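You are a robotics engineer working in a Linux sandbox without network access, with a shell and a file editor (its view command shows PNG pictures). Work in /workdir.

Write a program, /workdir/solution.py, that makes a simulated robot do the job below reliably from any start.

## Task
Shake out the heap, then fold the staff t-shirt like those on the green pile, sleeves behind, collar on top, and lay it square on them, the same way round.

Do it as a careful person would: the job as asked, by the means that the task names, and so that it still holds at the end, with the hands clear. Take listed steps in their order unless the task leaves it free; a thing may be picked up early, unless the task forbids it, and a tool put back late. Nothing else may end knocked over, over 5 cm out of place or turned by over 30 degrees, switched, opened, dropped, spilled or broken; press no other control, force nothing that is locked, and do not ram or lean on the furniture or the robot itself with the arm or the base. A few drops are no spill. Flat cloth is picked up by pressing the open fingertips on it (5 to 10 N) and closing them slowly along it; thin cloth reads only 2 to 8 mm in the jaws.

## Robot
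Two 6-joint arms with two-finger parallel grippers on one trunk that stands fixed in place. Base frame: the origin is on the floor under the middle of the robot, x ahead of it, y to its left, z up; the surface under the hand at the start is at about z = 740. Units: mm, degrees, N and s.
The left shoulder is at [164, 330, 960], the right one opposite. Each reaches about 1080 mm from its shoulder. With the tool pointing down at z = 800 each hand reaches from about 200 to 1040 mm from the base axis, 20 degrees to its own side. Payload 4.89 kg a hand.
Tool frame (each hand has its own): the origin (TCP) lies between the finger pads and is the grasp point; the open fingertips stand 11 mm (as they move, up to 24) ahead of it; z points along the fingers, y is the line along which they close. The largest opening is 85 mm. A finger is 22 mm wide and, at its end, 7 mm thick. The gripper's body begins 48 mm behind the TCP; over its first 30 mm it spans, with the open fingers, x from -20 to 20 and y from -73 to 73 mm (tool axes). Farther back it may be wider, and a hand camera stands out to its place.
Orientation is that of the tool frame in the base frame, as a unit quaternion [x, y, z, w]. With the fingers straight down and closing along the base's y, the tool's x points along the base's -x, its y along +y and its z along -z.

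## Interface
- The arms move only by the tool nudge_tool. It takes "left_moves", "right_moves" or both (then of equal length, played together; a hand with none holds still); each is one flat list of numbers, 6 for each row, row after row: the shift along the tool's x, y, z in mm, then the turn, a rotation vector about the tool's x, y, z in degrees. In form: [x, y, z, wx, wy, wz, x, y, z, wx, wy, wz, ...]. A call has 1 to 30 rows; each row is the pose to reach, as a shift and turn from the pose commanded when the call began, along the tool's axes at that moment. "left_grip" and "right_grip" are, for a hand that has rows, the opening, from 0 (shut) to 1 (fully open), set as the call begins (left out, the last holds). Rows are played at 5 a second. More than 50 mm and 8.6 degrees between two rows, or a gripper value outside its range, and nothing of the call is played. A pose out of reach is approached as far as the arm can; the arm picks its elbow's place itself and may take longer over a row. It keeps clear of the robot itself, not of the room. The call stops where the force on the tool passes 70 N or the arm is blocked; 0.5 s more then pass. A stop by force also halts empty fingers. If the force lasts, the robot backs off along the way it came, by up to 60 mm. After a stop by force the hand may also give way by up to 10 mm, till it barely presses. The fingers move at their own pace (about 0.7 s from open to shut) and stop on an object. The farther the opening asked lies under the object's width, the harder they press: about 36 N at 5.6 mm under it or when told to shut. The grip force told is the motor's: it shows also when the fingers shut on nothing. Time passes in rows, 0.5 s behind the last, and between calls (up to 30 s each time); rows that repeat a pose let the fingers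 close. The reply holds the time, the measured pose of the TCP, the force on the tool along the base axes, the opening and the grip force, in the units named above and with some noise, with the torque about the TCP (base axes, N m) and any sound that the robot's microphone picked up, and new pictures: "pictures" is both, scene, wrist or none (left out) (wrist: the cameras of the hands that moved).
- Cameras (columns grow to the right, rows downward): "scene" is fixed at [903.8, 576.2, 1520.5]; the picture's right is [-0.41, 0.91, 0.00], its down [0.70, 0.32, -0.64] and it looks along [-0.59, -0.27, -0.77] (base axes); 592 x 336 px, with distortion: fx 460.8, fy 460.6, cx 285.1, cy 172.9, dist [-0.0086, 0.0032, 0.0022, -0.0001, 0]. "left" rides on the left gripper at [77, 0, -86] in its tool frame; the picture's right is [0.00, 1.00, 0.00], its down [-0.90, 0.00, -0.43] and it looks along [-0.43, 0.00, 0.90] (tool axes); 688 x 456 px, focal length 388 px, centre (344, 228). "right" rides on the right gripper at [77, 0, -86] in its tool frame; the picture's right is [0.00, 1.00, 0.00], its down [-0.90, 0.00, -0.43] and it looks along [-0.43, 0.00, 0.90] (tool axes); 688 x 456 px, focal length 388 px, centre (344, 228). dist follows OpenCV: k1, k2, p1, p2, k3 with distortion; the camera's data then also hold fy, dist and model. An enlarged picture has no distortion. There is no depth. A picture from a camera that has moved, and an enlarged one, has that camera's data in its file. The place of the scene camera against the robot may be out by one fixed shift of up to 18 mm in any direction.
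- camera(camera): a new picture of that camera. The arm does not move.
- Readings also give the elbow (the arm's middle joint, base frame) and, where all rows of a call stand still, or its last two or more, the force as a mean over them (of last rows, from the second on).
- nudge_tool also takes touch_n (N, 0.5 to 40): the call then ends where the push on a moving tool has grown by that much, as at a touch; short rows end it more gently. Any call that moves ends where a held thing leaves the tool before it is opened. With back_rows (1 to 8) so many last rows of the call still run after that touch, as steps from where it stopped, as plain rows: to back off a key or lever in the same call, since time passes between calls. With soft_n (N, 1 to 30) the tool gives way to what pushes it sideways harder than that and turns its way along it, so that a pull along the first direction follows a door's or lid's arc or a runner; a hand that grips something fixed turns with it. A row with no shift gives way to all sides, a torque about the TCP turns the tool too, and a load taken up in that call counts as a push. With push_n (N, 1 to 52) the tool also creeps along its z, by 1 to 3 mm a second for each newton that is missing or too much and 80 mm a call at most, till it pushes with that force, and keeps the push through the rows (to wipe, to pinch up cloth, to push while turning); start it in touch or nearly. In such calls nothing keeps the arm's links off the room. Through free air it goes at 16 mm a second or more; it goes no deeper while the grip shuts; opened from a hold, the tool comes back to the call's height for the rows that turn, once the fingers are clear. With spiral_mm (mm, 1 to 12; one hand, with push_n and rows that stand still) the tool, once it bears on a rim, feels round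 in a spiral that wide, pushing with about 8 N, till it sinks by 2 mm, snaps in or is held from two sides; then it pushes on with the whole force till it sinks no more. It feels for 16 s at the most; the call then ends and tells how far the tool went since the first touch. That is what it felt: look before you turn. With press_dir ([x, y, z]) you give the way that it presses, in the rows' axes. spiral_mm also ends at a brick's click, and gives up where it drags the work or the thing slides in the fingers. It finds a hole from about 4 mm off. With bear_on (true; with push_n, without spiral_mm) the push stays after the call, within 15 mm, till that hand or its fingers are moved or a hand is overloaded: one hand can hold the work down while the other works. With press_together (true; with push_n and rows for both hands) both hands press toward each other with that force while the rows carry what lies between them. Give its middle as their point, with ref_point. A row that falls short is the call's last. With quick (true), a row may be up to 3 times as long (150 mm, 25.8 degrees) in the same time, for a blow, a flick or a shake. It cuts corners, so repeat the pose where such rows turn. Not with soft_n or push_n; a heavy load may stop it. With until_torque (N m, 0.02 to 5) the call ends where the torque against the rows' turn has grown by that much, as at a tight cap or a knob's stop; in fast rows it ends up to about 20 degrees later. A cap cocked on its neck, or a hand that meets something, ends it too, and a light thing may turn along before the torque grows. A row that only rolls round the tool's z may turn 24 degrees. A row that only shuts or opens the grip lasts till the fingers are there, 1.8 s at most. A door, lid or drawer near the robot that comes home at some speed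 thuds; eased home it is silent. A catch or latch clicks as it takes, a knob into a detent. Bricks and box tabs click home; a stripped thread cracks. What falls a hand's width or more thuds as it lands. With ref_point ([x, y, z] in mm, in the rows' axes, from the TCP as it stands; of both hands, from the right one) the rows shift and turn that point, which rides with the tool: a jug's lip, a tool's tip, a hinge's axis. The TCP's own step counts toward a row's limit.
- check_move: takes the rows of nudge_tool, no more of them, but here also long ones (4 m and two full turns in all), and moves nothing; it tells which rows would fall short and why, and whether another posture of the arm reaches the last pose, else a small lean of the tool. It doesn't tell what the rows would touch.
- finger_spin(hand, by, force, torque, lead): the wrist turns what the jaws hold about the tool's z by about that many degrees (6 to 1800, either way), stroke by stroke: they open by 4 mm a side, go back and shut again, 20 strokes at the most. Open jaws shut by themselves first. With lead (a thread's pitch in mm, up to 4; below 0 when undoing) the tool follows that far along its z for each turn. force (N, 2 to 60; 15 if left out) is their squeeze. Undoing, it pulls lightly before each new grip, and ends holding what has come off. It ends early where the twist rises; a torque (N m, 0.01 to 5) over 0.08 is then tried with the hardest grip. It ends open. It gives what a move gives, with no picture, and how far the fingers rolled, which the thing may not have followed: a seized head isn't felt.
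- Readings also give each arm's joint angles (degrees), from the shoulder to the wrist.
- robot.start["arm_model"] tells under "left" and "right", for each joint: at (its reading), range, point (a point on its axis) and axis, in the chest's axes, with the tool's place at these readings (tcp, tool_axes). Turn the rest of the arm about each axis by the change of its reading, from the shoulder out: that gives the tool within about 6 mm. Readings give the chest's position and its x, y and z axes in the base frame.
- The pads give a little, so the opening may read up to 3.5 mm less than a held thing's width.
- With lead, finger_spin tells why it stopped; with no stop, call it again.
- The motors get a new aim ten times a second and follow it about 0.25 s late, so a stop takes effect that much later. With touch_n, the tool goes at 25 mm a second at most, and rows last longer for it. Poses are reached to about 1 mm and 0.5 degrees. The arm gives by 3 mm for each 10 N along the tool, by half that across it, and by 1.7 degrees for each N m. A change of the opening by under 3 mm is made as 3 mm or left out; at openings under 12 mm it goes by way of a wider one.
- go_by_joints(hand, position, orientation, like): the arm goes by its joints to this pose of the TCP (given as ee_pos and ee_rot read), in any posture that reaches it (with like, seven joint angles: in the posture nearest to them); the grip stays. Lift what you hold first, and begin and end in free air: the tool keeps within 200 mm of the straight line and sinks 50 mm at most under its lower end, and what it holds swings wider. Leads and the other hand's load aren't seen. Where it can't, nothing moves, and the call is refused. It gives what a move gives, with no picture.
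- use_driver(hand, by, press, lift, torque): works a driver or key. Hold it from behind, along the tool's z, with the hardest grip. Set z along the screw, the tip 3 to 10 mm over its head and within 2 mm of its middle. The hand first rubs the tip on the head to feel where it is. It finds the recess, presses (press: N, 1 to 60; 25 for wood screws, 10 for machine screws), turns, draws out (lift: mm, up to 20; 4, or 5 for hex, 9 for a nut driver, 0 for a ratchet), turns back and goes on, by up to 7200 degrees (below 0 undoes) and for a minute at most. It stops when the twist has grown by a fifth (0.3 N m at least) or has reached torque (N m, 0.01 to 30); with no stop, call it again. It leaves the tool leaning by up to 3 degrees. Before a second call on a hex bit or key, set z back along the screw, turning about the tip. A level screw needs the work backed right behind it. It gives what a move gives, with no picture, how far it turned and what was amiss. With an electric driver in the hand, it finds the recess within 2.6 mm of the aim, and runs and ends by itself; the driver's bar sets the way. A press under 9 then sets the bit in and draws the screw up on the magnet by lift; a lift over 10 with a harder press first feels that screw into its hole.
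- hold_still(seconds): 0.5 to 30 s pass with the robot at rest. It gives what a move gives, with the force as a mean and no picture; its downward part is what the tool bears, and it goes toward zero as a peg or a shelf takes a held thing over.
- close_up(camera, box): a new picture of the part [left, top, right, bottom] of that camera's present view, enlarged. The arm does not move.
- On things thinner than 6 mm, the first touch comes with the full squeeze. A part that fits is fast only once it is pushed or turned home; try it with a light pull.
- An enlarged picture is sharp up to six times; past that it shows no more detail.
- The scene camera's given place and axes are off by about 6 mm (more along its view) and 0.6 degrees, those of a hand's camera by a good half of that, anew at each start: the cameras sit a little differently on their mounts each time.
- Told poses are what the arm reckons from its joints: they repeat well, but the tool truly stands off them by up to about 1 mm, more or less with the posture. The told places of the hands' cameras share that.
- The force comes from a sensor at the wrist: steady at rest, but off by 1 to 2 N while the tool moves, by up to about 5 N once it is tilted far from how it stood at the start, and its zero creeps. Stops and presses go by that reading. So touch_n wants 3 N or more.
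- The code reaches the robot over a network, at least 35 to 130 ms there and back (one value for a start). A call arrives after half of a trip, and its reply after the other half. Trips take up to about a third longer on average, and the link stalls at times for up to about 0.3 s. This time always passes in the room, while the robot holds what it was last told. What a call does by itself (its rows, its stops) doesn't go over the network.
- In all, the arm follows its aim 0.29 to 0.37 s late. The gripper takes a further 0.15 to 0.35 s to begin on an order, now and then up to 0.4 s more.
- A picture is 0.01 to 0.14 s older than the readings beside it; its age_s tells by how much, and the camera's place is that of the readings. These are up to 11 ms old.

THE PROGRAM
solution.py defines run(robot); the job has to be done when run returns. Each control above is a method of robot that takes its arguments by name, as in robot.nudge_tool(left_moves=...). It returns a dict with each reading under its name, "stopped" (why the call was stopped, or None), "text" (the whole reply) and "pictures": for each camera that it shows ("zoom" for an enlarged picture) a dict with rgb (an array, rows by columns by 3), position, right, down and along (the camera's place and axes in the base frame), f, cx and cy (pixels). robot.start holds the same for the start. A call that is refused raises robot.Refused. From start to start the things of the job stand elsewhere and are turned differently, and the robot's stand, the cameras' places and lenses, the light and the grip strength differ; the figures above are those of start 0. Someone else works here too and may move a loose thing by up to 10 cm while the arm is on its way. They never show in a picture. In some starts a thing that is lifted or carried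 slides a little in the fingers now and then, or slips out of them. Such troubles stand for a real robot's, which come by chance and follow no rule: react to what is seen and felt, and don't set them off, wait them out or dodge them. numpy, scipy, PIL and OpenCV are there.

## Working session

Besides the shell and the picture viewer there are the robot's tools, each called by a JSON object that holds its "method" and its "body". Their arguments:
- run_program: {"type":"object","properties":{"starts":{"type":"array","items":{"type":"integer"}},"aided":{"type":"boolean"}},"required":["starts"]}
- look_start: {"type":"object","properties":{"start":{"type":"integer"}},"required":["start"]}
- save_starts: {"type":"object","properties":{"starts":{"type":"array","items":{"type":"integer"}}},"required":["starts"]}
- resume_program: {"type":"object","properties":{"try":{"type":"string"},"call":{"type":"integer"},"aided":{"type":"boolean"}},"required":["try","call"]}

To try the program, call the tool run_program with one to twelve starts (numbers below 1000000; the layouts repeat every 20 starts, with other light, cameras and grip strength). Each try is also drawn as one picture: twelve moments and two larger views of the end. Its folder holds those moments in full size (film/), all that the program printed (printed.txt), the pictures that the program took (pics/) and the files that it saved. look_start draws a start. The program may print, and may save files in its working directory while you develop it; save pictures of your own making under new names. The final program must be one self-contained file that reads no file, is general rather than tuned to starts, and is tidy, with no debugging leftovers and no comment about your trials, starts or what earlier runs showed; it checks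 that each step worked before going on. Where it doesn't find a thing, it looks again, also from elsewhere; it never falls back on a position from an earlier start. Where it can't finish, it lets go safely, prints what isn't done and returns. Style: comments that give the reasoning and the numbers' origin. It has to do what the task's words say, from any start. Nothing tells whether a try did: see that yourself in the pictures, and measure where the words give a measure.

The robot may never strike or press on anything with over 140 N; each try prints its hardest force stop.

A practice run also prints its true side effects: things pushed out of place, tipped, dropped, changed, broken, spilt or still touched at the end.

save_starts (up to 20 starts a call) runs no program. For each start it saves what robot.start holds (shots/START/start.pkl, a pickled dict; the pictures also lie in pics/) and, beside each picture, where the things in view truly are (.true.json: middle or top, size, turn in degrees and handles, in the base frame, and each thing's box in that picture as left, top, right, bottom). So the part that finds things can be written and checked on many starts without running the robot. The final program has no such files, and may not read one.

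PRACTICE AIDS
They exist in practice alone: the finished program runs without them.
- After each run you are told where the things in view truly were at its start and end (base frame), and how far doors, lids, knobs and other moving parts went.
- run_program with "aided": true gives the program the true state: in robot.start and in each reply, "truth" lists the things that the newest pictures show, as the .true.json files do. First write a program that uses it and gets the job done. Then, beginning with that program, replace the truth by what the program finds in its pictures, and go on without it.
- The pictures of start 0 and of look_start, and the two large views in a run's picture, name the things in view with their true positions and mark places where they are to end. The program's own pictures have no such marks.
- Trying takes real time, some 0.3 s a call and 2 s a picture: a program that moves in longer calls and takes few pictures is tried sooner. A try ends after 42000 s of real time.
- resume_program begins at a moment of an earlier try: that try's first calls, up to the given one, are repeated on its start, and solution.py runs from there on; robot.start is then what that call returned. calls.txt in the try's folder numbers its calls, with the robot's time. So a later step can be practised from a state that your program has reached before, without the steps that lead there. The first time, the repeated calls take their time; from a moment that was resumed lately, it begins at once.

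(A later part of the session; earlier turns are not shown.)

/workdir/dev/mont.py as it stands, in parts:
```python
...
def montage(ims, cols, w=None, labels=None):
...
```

```bash
cd /workdir; cat runs/006_start0/solution.py; cat dev/fake.py; cat dev/fk.sh; cat dev/mont.py; ls runs/013_start0 runs/013_start0/pics runs/006_start0; nproc; free -g
```

```text
import sys, os
sys.path.insert(0,'/workdir/dev')
from core import *
class Job:
    def __init__(s,robot):
        s.a=Arms(robot); s.a.out=open('log.txt','w'); s.yaw={h:0. for h in HANDS}; s.k=0
        s.seed=int(os.getcwd().split('start')[-1])
    def say(s,*x): print(*x,file=s.a.out,flush=True)
    def truth(s,n=3):
        for e in s.a.log[::-1][:n]:
            for t in e[3] or []:
                if 'staff' in t['name']:
                    s.say('   truth',{k:t[k] for k in ('own_corners','neck','lies_open','top_z')}); return t
    def draw(s,m,tag,marks=()):
        t=s.truth(); marks=list(marks)
        if t: marks+=[(q,'HHSSN'[k]+str(k)) for k,q in enumerate(t['own_corners']+[t['neck']])]
        s.k+=1; cv2.imwrite(f'v{s.k:02d}_{tag}.png',show(m,marks)); s.a.save(); return t
    def leg(s,speed=600.,rows=1,**ps):
        return dict(speed=speed,rows=rows,**{h:(np.array(p,float),leaned(h,p,s.yaw[h])) for h,p in ps.items()})
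    def shirt(s,m,extra=None):
        g=m.green&~s.pilemask
        if extra is not None: g&=extra
        return blobs(g)[0]
    def look(s,cy,tag):
        a=s.a; x=s.x0+90; s.yaw={h:0. for h in HANDS}
        a.move(dict(left=(np.array([x,cy+200,1330.]),down(0,-10)),right=(np.array([x-40,min(cy-330,60),1300.]),down(0,-4,14))),grip={h:85 for h in HANDS},tag='look')
        pics=[a.picture(h,tag) for h in HANDS]
        a.move(dict(left=(np.array([x+60,cy-20,1330.]),down(0,-10)),right=s.park),tag='look')
        pics.append(a.picture('left',tag))
        return Map(pics),pics
    def pinch(s,targets,w=40.,then=()):
        a=s.a; over={}; low={}; on={}
        for h,(xy,closing) in targets.items():
            yaw,pitch=pinch_pose(h,xy,closing); s.yaw[h]=yaw; R=down(yaw,pitch)
            q=at(xy,TABLE+0.5+11*abs(np.sin(np.radians(pitch))))-R.apply(UP)*tip_ahead(w)
            over[h]=(q+[0,0,170],leaned(h,q+[0,0,170],yaw) if abs(pitch)>0 or extension(h,q+[0,0,170],R)>800 else R); low[h]=(q+[0,0,40],R); on[h]=(q,R)
            s.say('   pinch',h,np.round(xy),round(yaw),pitch)
        a.move(over,dict(low,speed=400),grip={h:w for h in targets},tag='over')
        a.move(dict({h:(q+[0,0,12],R) for h,(q,R) in on.items()},speed=150),dict(on,speed=40),tag='on')
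        up=lambda d:{h:(a.aim[h][0]+[0,0,d],R) for h,(q,R) in on.items()}
        v=s.seed%3
        if v==0: a.move(dict(up(2),rows=6),dict(up(50),speed=120),grip={h:0 for h in targets},tag='close0')
        elif v==1: a.move(dict(up(0),rows=1),dict(up(2),rows=1),dict(up(50),speed=120),grip={h:0 for h in targets},tag='close1')
        else: a.move(dict(up(3),rows=2),dict(up(0),rows=2),dict(up(3),rows=2),dict(up(50),speed=120),grip={h:0 for h in targets},tag='close2')
        return all(a.width(h)>1 for h in targets)
    def release(s,hands,w=45):
        a=s.a; up=lambda d:{h:at(a.aim[h][0],a.aim[h][0][2]+d) for h in hands}
        a.move(s.leg(rows=4,**up(4)),s.leg(250,**up(100)),grip={h:w for h in hands},tag='release')
    def lay(s,d,right_end,left_x,depth):
        """both hands hold, d apart: hang in the gap, drag over the edge"""
        a=s.a; x0=s.x0; xh=x0-45; yr=right_end[1]
        dx=left_x-right_end[0]; left_end=[left_x,yr+np.sqrt(d*d-dx*dx)]
        z=TABLE+depth
        a.move(s.leg(right=[xh+120,yr+50,z-60],left=[xh+120,yr+d-50,z-60]),s.leg(400,right=[xh,yr,z],left=[xh,yr+d,z]),s.leg(rows=2),tag='hang')
        for c in ('left','right','scene'): a.picture(c,'hang')
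        s.truth()
        z=TABLE+60
        a.move(s.leg(450,right=[xh,yr,TABLE+200],left=[xh,yr+d,TABLE+200]),s.leg(300,right=[x0+100,yr,z+30],left=[x0+100,yr+d,z+30]),
               s.leg(300,right=at(right_end,z),left=at(left_end,z)),s.leg(150,right=at(right_end,TABLE+32),left=at(left_end,TABLE+32)),tag='drag')
    def run(s):
        a=s.a; s.park=(np.array([430.,-200,1250]),down())
        a.move(dict(left=(np.array([470.,500,1380]),down(0,-10)),right=(np.array([480.,-80,1350]),down(0,-6))),tag='survey')
        pics=[a.picture(h,'survey') for h in HANDS]
        s.x0=x0=near_edge(pics)
        T=[t for t in a.robot.start['truth'] if 'folded' in t['name']][0]['centre']
        X,Y=np.meshgrid(GX,GY,indexing='ij'); s.yp=yp=T[1]+150
        s.pilemask=(Y<yp+15)
        s.say('x0',x0,'yp',yp)
        if s.seed%20==1:
            for h,p,R in [('right',[480,-200,1250],down(-50,45)),('right',[480,-250,1250],down(-95,25)),('right',[480,-300,1250],down(0,-50)),('right',[480,-200,1250],down(0,0)),('left',[480,650,1250],down(70,45)),('left',[480,650,1250],down(110,25)),('left',[450,600,1250],down(0,-50))]:
                a.move({h:(np.array(p,float),R),'speed':250},tag='room'); a.picture(h,'room')
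        cy=points(s.shirt(Map(pics))).mean(0)[1]
        for attempt in range(3):
            m,pics=s.look(cy,'heap'); b=s.shirt(m,footprint(pics))
            cs=[(c[2]+2.0*roughness(m,b,c[0]),)+c for c in corners(b,most=0.45) if c[0][0]>x0+12]
            cs.sort(key=lambda c:c[0]); s.draw(m,'heap',[(c[1],f'{c[0]:.2f}/{c[3]:.2f}') for c in cs])
            _,tip,inward,_=cs[0]
            if not s.pinch({'left':(tip+20*inward,bearing(inward)+90)}): s.release(['left']); continue
            top=np.array([x0+90,yp+130,1620.]); end=np.array([x0+400,yp+850,830.])
            legs=[s.leg(left=[x0+160,yp+300,1150]),s.leg(left=top)]
            if s.seed%2: legs+=[s.leg(740,left=top-[0,0,120],rows=1),s.leg(rows=1),s.leg(740,left=top),s.leg(rows=1)]*2
            a.move(*legs,s.leg(rows=2),tag='lift')
            for c in ('left','scene'): a.picture(c,'lift')
            s.truth()
            a.move(dict(s.leg(450,left=end),right=(np.array([x0+60,yp+50,1200.]),down(0,-5,14))) if False else s.leg(450,left=end),dict(right=(np.array([x0+60,yp+50,1200.]),down(0,-5,14))),tag='streak')
            m=Map([a.picture('right','tail')]); b=s.shirt(m); L=outline(b)
            dist=np.linalg.norm(L-end[:2],axis=1); tip=L[np.argmax(dist)]; P=points(b); inward=unit(P[np.linalg.norm(P-tip,axis=1)<45].mean(0)-tip)
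            xy=tip+20*inward; d=norm(at(xy,TABLE)-end)
            s.draw(m,'tail',[(xy,round(d))]); s.say('   streak',d)
            if d>700 and s.pinch({'right':(xy,bearing(inward)+90)}): break
            a.move(s.leg(left=end-[0,0,50]),tag='lower'); s.release(['left']); cy=(end[1]+tip[1])/2
        else: return
        s.lay(d,[x0+420,yp+70],x0+580,520); s.release(HANDS)
        m,pics=s.look(yp+450,'diag'); t=s.draw(m,'diag'); b=s.shirt(m); P=points(b)
        oc=np.array(t['own_corners']); ks=2+int(np.argmin(oc[2:,0])); kh=3-ks
        def inset(q):
            near=P[np.linalg.norm(P-q[:2],axis=1)<60]
            if len(near)==0: near=P[np.argsort(np.linalg.norm(P-q[:2],axis=1))[:300]]
            v=unit(near.mean(0)-q[:2]); xy=q[:2]+22*v; xy[0]=max(xy[0],x0+22); return xy,bearing(v)+90
        S,Hm=inset(oc[ks]),inset(oc[kh]); d=norm(S[0]-Hm[0])+10
        s.say('   side',ks,kh,d)
        s.pinch({'left':S,'right':Hm} if S[0][1]>Hm[0][1] else {'left':Hm,'right':S})
        sleeve_left=S[0][1]>Hm[0][1]
        if sleeve_left: s.lay(d,[x0+450,yp+60],x0+585,680)
        else: s.lay(d,[x0+490,yp+130],x0+360,680)
        s.release(HANDS)
        m,pics=s.look(yp+400,'flat'); t=s.draw(m,'flat'); b=s.shirt(m); P=points(b)
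        print('lies open',t['lies_open'])
        oc=np.array(t['own_corners']); S,Hm=inset(oc[ks]),inset(oc[kh])
        if t['lies_open']<0.6 or not sleeve_left: return
        s.pinch({'left':S,'right':Hm},w=30)
        legs=[]
        for u in (0.25,0.5,0.75,1.):
            c=(1-np.cos(np.pi*u))/2; hgt=np.sin(np.pi*u)
            legs.append(s.leg(250,left=at(S[0]-[380*c,0],TABLE+32+140*hgt),right=at(Hm[0]-[120*c,0],TABLE+32+35*hgt)))
        a.move(*legs,tag='fold'); s.release(HANDS,30)
        m,pics=s.look(yp+400,'fold'); t=s.draw(m,'fold')
def run(robot):
    j=Job(robot)
    try: j.run()
    finally: j.a.save()
"""kinematic stand-in: checks row limits, reach, joint 6; no cloth"""
import pickle, numpy as np, sys, os
from scipy.spatial.transform import Rotation as Rot
sys.path.insert(0,'/workdir/dev')
from core import gap, extension, heading, wrap, HANDS
class Fake:
    class Refused(Exception): pass
    def __init__(s,start=0):
        s.start=pickle.load(open(f'/workdir/shots/{start}/start.pkl','rb')); s.r=dict(s.start); s.r['stopped']=None; s.r['text']=''
    def nudge_tool(s,**k):
        r=dict(s.r); n=0; P={h:[(np.array(r[h+'_ee_pos']),Rot.from_quat(r[h+'_ee_rot']))]*30 for h in HANDS}
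        for h in HANDS:
            if h+'_moves' not in k: continue
            M=np.reshape(k[h+'_moves'],(-1,6)); n=len(M); assert 1<=n<=30
            p0=np.array(r[h+'_ee_pos']); R0=Rot.from_quat(r[h+'_ee_rot']); pp,RR=p0,R0; f=3 if k.get('quick') else 1
            for i,m in enumerate(M):
                p=p0+R0.apply(m[:3]); R=R0*Rot.from_rotvec(m[3:],degrees=True)
                if np.linalg.norm(p-pp)>50*f or np.degrees((RR.inv()*R).magnitude())>8.6*f: print('ROW TOO LONG',h,i)
                if extension(h,p,R)>806: print('REACH',h,i,np.round(p),round(extension(h,p,R)))
                y=R.apply([0,1,0]); q6=wrap(np.degrees(np.arctan2(y[1],y[0]))-90-heading(h,p-242*R.apply([0,0,1])))
                if abs(q6)>168: print('Q6',h,i,round(q6))
                pp,RR=p,R; P[h][i]=(p,R)
            r[h+'_ee_pos']=list(pp); r[h+'_ee_rot']=list(RR.as_quat())
            if h+'_grip' in k: r[h+'_grip_width']=max(3.,85*k[h+'_grip'])
        g=[gap(P['left'][i],P['right'][i]) for i in range(n)]
        if min(g)<30: print('GAP',round(min(g)),'row',np.argmin(g),'t',round(r['t'],1))
        r['t']+=n/5+.6; s.r=r; return r
    def camera(s,camera): return dict(s.r,pictures={camera:s.start['pictures'][camera]})
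cd /tmp/fk; python -c "
import sys,time; sys.path[:0]=['/workdir','/workdir/dev']
import solution, fake
f=fake.Fake(); s=solution.Exp(f); s.a.move(dict(left=([522.,436,1305],0,(-10,0)),right=([430,-200,1226],0))); t=time.time(); solution.test(s); print(open('log.txt').read(),time.time()-t)
" | sed 's/F\[[^]]*\]//g' | cut -c1-170
import cv2, numpy as np, sys
def montage(ims, cols, w=None, labels=None):
    out=[]
    if w is None: w=ims[0].shape[1]
    h=max(int(round(i.shape[0]*w/i.shape[1])) for i in ims)
    for k,i in enumerate(ims):
        if i.ndim==2: i=cv2.cvtColor(i,cv2.COLOR_GRAY2BGR)
        r=cv2.resize(i,(w,int(round(i.shape[0]*w/i.shape[1]))),interpolation=cv2.INTER_AREA)
        c=np.zeros((h,w,3),np.uint8); c[:r.shape[0]]=r
        if labels: cv2.putText(c,str(labels[k]),(3,14),0,0.5,(0,255,255),1,cv2.LINE_AA)
        out.append(c)
    while len(out)%cols: out.append(np.zeros_like(out[0]))
    return np.vstack([np.hstack(out[i:i+cols]) for i in range(0,len(out),cols)])
if __name__=='__main__':
    o,cols,w=sys.argv[1],int(sys.argv[2]),int(sys.argv[3])
    fs=sys.argv[4:]
    cv2.imwrite(o,montage([cv2.imread(f) for f in fs],cols,w,[f[-28:] for f in fs]))
runs/006_start0:
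calls.txt
film
film.png
log.pkl
log.txt
pics
printed.txt
solution.py
v01_heap.png
v02_tail.png
v03_diag.png
v04_flat.png
v05_fold.png

runs/013_start0:
calls.txt
film
film.png
log.pkl
log.txt
pics
printed.txt
solution.py
v01_long.png
v02_hem.png
v03_final.png

runs/013_start0/pics:
056_left.json
056_left.png
061_right.json
061_right.png
062_left.json
062_left.png
064_left.json
064_left.png
065_right.json
065_right.png
066_scene.json
066_scene.png
068_left.json
068_left.png
069_right.json
069_right.png
073_left.json
073_left.png
074_right.json
074_right.png
075_scene.json
075_scene.png
080_right.json
080_right.png
081_left.json
081_left.png
083_left.json
083_left.png
084_right.json
084_right.png
085_scene.json
085_scene.png
087_left.json
087_left.png
088_right.json
088_right.png
092_left.json
092_left.png
093_right.json
093_right.png
094_scene.json
094_scene.png
099_right.json
099_right.png
100_left.json
100_left.png
102_left.json
102_left.png
103_right.json
103_right.png
104_scene.json
104_scene.png
106_left.json
106_left.png
107_right.json
107_right.png
108_scene.json
108_scene.png
110_left.json
110_left.png
111_right.json
111_right.png
115_left.json
115_left.png
116_right.json
116_right.png
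117_scene.json
117_scene.png
2
               total        used        free      shared  buff/cache   available
Mem:               3           0           3           0           0           3
Swap:              0           0           0
```

```bash
cd /workdir; cat runs/013_start0/log.txt | cut -c1-420; cat runs/013_start0/calls.txt | tail -90 | cut -c1-120
```

```text
   pinch right [822. 112.] 80 8
   pinch left [440. 143.] 45 0
[1 over] t=74.2 real=11 l:[441, 142, 804] F[0.4, 0.2, -0.2] w44.7 r:[819, 106, 803] F[0.2, 0.1, -0.6] w44.7
[2 on] t=75.5 real=40 l:[441, 141, 764] F[0.8, 0.3, 2.3] w44.7 r:[820, 105, 767] F[-0.9, 0.4, 6.8] w44.7
[3 close] t=77.7 real=142 l:[440, 142, 803] F[0.7, 0.4, -0.6] w3.2 r:[819, 106, 802] F[-1.0, 0.9, -1.0] w5.2
[6 hang] t=81.5 real=267 l:[320, 674, 1402] F[0.3, -3.3, -0.9] w3.2 r:[314, 212, 1400] F[-0.6, 3.6, -0.5] w5.5
   truth {'centre': [317.0, 444.0, 1050.0], 'corners': [[327.0, 176.0, 846.0], [351.0, 702.0, 830.0], [258.0, 707.0, 850.0], [312.0, 174.0, 841.0]], 'top_z': 1403.0, 'own_corners': [[302.0, 219.0, 1391.0], [327.0, 668.0, 1392.0], [284.0, 694.0, 847.0], [301.0, 240.0, 848.0]], 'lies_open': 0.1, 'neck': [323.0, 438.0, 741.0]}
[10 drag] t=86.4 real=410 l:[960, 580, 778] F[0.0, -2.3, -0.4] w3.2 r:[881, 129, 776] F[-1.1, 2.6, -0.2] w5.2
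[13 release] t=88.4 real=457 l:[959, 582, 879] F[0.5, 0.4, -1.1] w40.0 r:[882, 126, 874] F[-1.0, -1.0, -1.2] w40.3
[14 look] t=90.3 real=468 l:[470, 621, 1329] F[0.6, 0.2, -0.1] w85.3 r:[450, 60, 1300] F[0.8, 0.7, -0.5] w84.7
   truth {'centre': [623.0, 378.0, 743.0], 'corners': [[1004.0, 574.0, 753.0], [431.0, 668.0, 751.0], [430.0, 42.0, 743.0], [960.0, 138.0, 762.0]], 'top_z': 768.0, 'own_corners': [[960.0, 138.0, 762.0], [1004.0, 565.0, 743.0], [444.0, 637.0, 765.0], [419.0, 61.0, 755.0]], 'lies_open': 0.89, 'neck': [357.0, 408.0, 680.0]}
   pinch right [608. 160.] 81 0
   pinch left [679. 610.] 81 0
[18 over] t=92.8 real=480 l:[679, 609, 803] F[0.7, -0.1, 0.7] w44.4 r:[606, 157, 801] F[-0.3, 0.5, 0.8] w44.7
[19 on] t=94.9 real=526 l:[678, 610, 764] F[0.4, 0.4, 3.2] w44.4 r:[606, 157, 764] F[-0.3, -0.1, 5.9] w43.2
[20 close] t=97.8 real=586 l:[678, 609, 803] F[0.2, 0.0, -0.5] w3.5 r:[606, 157, 801] F[-0.4, 0.9, -0.1] w5.5
[23 hang] t=100.5 real=719 l:[322, 663, 1142] F[0.4, -0.2, -0.6] w3.5 r:[322, 203, 1142] F[0.4, 1.6, -1.0] w5.5
[27 drag] t=104.0 real=886 l:[734, 663, 775] F[0.2, 0.1, 0.9] w3.5 r:[729, 200, 773] F[0.2, 0.7, 0.1] w5.5
[30 release] t=106.0 real=940 l:[733, 664, 874] F[0.3, 0.3, -0.6] w29.6 r:[728, 202, 872] F[-0.2, 0.4, -0.8] w30.4
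[31 look] t=108.6 real=950 l:[471, 561, 1330] F[0.0, -0.7, 0.1] w85.3 r:[451, 30, 1299] F[-0.9, 0.7, 0.2] w85.3
   truth {'centre': [582.0, 431.0, 746.0], 'corners': [[745.0, 671.0, 756.0], [433.0, 696.0, 742.0], [382.0, 217.0, 754.0], [739.0, 189.0, 757.0]], 'top_z': 774.0, 'own_corners': [[383.0, 224.0, 743.0], [432.0, 686.0, 750.0], [516.0, 686.0, 764.0], [539.0, 163.0, 741.0]], 'lies_open': 0.52, 'neck': [414.0, 405.0, 746.0]}
   pinch right [463. 291.] -12 0
   pinch left [721. 291.] -164 0
[35 over] t=112.7 real=968 l:[721, 291, 804] F[0.5, 0.3, -0.4] w44.1 r:[461, 287, 800] F[0.3, 0.1, -0.3] w44.1
[36 on] t=113.9 real=999 l:[721, 290, 766] F[-0.8, 0.7, 4.7] w44.4 r:[461, 288, 765] F[-1.4, 0.1, 11.8] w44.7
[37 close] t=116.4 real=1090 l:[721, 290, 804] F[-0.3, 0.7, -0.5] w3.5 r:[461, 287, 800] F[0.0, 0.2, -0.5] w4.1
[40 hang] t=121.0 real=1251 l:[416, -15, 1325] F[1.0, 0.5, -0.8] w3.5 r:[673, -22, 1321] F[-1.0, 0.0, -0.7] w3.5
   truth {'centre': [540.0, -22.0, 1117.0], 'corners': [[739.0, -61.0, 1128.0], [729.0, 11.0, 1285.0], [405.0, 28.0, 1229.0], [415.0, -117.0, 944.0]], 'top_z': 1315.0, 'own_corners': [[710.0, 2.0, 1215.0], [618.0, 30.0, 910.0], [609.0, -47.0, 840.0], [560.0, 42.0, 1109.0]], 'lies_open': 0.11, 'neck': [718.0, -34.0, 1203.0]}
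[44 dip] t=124.3 real=1323 l:[418, -238, 1096] F[0.6, 0.2, -0.7] w3.5 r:[678, -237, 1095] F[-0.9, 0.5, -0.5] w3.5
[48 lay] t=128.2 real=1475 l:[418, 41, 821] F[0.3, 0.0, 0.6] w3.5 r:[677, 40, 819] F[-0.4, 1.0, 0.4] w3.5
[51 release] t=130.3 real=1561 l:[418, 42, 921] F[0.1, 0.3, -0.3] w30.4 r:[677, 40, 918] F[-0.7, 0.7, -0.6] w29.6
[52 look] t=133.2 real=1567 l:[472, 350, 1330] F[-0.3, -0.4, 0.0] w85.3 r:[480, -95, 1274] F[-0.3, 0.8, -0.2] w85.3
   truth {'centre': [540.0, -81.0, 794.0], 'corners': [[708.0, -219.0, 803.0], [730.0, 45.0, 794.0], [406.0, 55.0, 804.0], [374.0, -192.0, 820.0]], 'top_z': 835.0, 'own_corners': [[715.0, -34.0, 781.0], [623.0, -68.0, 795.0], [602.0, -41.0, 780.0], [571.0, -109.0, 801.0]], 'lies_open': 0.29, 'neck': [719.0, -59.0, 784.0]}
10 8.8 s nudge_tool
11 15.8 s nudge_tool
12 18.5 s nudge_tool
13 18.5 s camera
14 18.6 s camera
15 23.4 s nudge_tool
16 23.4 s camera
17 26.2 s nudge_tool
18 27.5 s nudge_tool
19 30.4 s nudge_tool
20 32.8 s nudge_tool
21 32.9 s camera
22 32.9 s camera
23 33.0 s camera
24 37.4 s nudge_tool
25 39.2 s nudge_tool
26 41.5 s nudge_tool
27 41.5 s camera
28 41.6 s camera
29 43.9 s nudge_tool
30 44.0 s camera
31 47.3 s nudge_tool
32 49.3 s nudge_tool
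33 56.4 s nudge_tool
34 59.0 s nudge_tool
35 59.1 s camera
36 59.1 s camera
37 59.2 s camera
38 64.1 s nudge_tool
39 66.8 s nudge_tool
40 69.6 s nudge_tool
41 69.6 s camera
42 69.7 s camera
43 71.0 s nudge_tool
44 71.0 s camera
45 74.2 s nudge_tool
46 75.5 s nudge_tool
47 77.7 s nudge_tool
48 77.8 s camera
49 77.8 s camera
50 81.5 s nudge_tool
51 81.6 s camera
52 81.6 s camera
53 81.7 s camera
54 86.4 s nudge_tool
55 86.4 s camera
56 86.5 s camera
57 88.4 s nudge_tool
58 90.3 s nudge_tool
59 90.3 s camera
60 90.4 s camera
61 90.4 s camera
62 92.8 s nudge_tool
63 94.9 s nudge_tool
64 97.8 s nudge_tool
65 97.8 s camera
66 97.9 s camera
67 100.5 s nudge_tool
68 100.6 s camera
69 100.7 s camera
70 100.7 s camera
71 104.0 s nudge_tool
72 104.0 s camera
73 104.1 s camera
74 106.0 s nudge_tool
75 108.6 s nudge_tool
76 108.6 s camera
77 108.7 s camera
78 108.8 s camera
79 112.7 s nudge_tool
80 113.9 s nudge_tool
81 116.4 s nudge_tool
82 116.4 s camera
83 116.5 s camera
84 121.0 s nudge_tool
85 121.0 s camera
86 121.1 s camera
87 121.1 s camera
88 124.3 s nudge_tool
89 124.3 s camera
90 124.4 s camera
91 124.4 s camera
92 128.2 s nudge_tool
93 128.2 s camera
94 128.2 s camera
95 130.3 s nudge_tool
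96 133.2 s nudge_tool
97 133.2 s camera
98 133.3 s camera
99 133.4 s camera
```

```bash
cd /workdir; python dev/mont.py /tmp/m.png 2 800 runs/013_start0/v01_long.png runs/013_start0/v02_hem.png runs/013_start0/v03_final.png runs/006_start0/v04_flat.png
```

```text
(no output)
```

View /tmp/m.png

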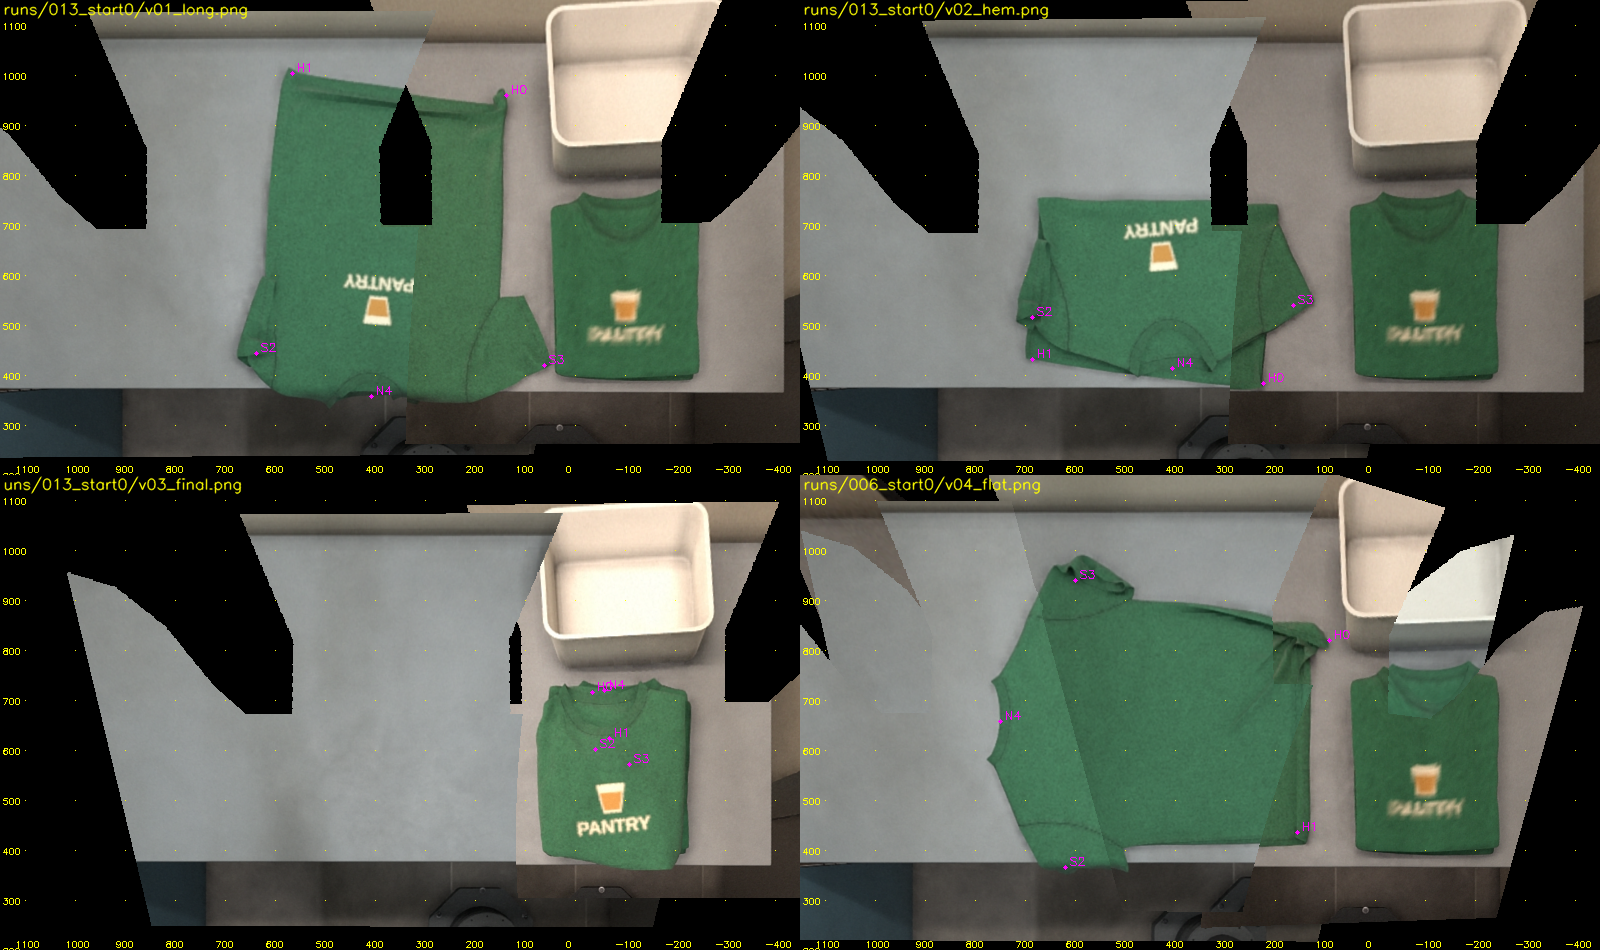

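View /workdir/runs/013_start0/film.png

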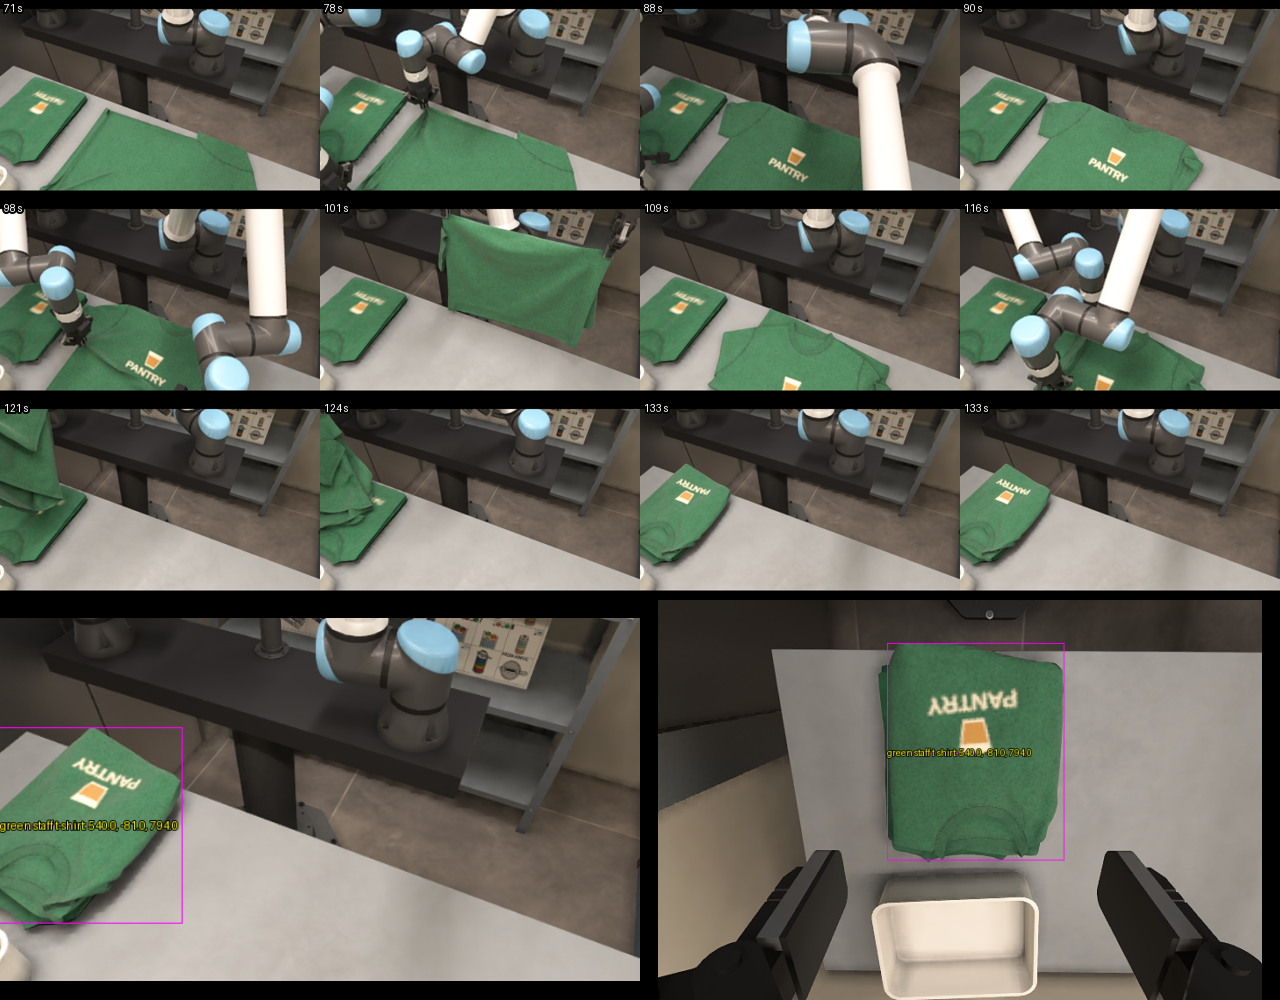

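```bash
cd /workdir; for s in 0 1 2 4 5 6 7 9 12 14 15 18; do echo $s $(ls runs/006_start$s | grep '^v'); grep -E 'streak [0-9]|side' runs/006_start$s/log.txt | tr '\n' ' '; echo; done; ls runs/005_start* runs/004_start* runs/009_start0 runs/01[012]_start0 | grep -E '^v|runs'
```

```text
0 v01_heap.png v02_tail.png v03_diag.png v04_flat.png v05_fold.png
   streak 702.1481388419044    side 3 0 501.19436139385107 
1 v01_heap.png v02_tail.png v03_heap.png v04_tail.png v05_heap.png v06_tail.png
   streak 677.5104331333115    streak 485.5988427845768    streak 674.6290260749438 
2 v01_heap.png v02_tail.png v03_heap.png v04_tail.png v05_heap.png v06_tail.png
   streak 525.7725790286102    streak 677.829977295496    streak 680.1181076621195 
4 v01_heap.png v02_tail.png v03_heap.png v04_tail.png v05_heap.png v06_tail.png
   streak 483.05400266534315    streak 617.3145349897922    streak 471.7405353519017 
5 v01_heap.png v02_tail.png v03_heap.png v04_tail.png v05_heap.png v06_tail.png
   streak 388.21804204021186    streak 634.0700726439084    streak 672.5345954035704 
6 v01_heap.png v02_tail.png v03_heap.png v04_tail.png v05_heap.png v06_tail.png
   streak 461.7846656463515    streak 648.7898563460975    streak 690.6711274701934 
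7 v01_heap.png v02_tail.png v03_heap.png v04_tail.png v05_heap.png v06_tail.png
   streak 673.2806470632214    streak 440.73691005718774    streak 459.960883259021 
9 v01_heap.png v02_tail.png v03_heap.png v04_tail.png v05_heap.png v06_tail.png
   streak 449.07764481290997    streak 392.05775710116535    streak 463.6903604527254 
12 v01_heap.png v02_tail.png v03_heap.png v04_tail.png v05_heap.png v06_tail.png
   streak 452.0351079355142    streak 676.479655609107    streak 678.5240727193458 
14 v01_heap.png v02_tail.png v03_heap.png v04_tail.png v05_heap.png v06_tail.png
   streak 499.53847830803346    streak 605.1207391765369    streak 659.6081255298319 
15 v01_heap.png v02_tail.png v03_heap.png v04_tail.png v05_heap.png v06_tail.png
   streak 453.07995548533535    streak 455.95606398495045    streak 447.67293470138156 
18 v01_heap.png v02_tail.png v03_heap.png v04_tail.png v05_heap.png v06_tail.png
   streak 682.0873237116283    streak 488.5899826153495    streak 431.4338271370619 
runs/004_start1:
runs/004_start14:
runs/004_start6:
runs/004_start7:
runs/005_start0:
runs/005_start1:
runs/005_start6:
runs/005_start7:
runs/009_start0:
v01_hem.png
v02_final.png
runs/010_start0:
v01_strip.png
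v02_final.png
runs/011_start0:
runs/012_start0:
v01_long.png
```

```bash
cd /workdir; cat > /tmp/mm.py <<'E'
import sys,cv2,glob
sys.path.insert(0,'dev')
from mont import montage
S=sys.argv[2:]
ims=[];lab=[]
for s in S:
    for f in sorted(glob.glob(f'runs/006_start{s}/v*.png'))[:6]:
        im=cv2.imread(f); ims.append(im[30:475,90:620]); lab.append(f'{s} '+f[-12:-4])
    while len(ims)%6: ims.append(ims[-1]*0); lab.append('')
cv2.imwrite(sys.argv[1],montage(ims,6,330,lab))
E
python /tmp/mm.py /tmp/a.png 0 1 2 4 5 6; python /tmp/mm.py /tmp/b.png 7 9 12 14 15 18
```

```text
(no output)
```

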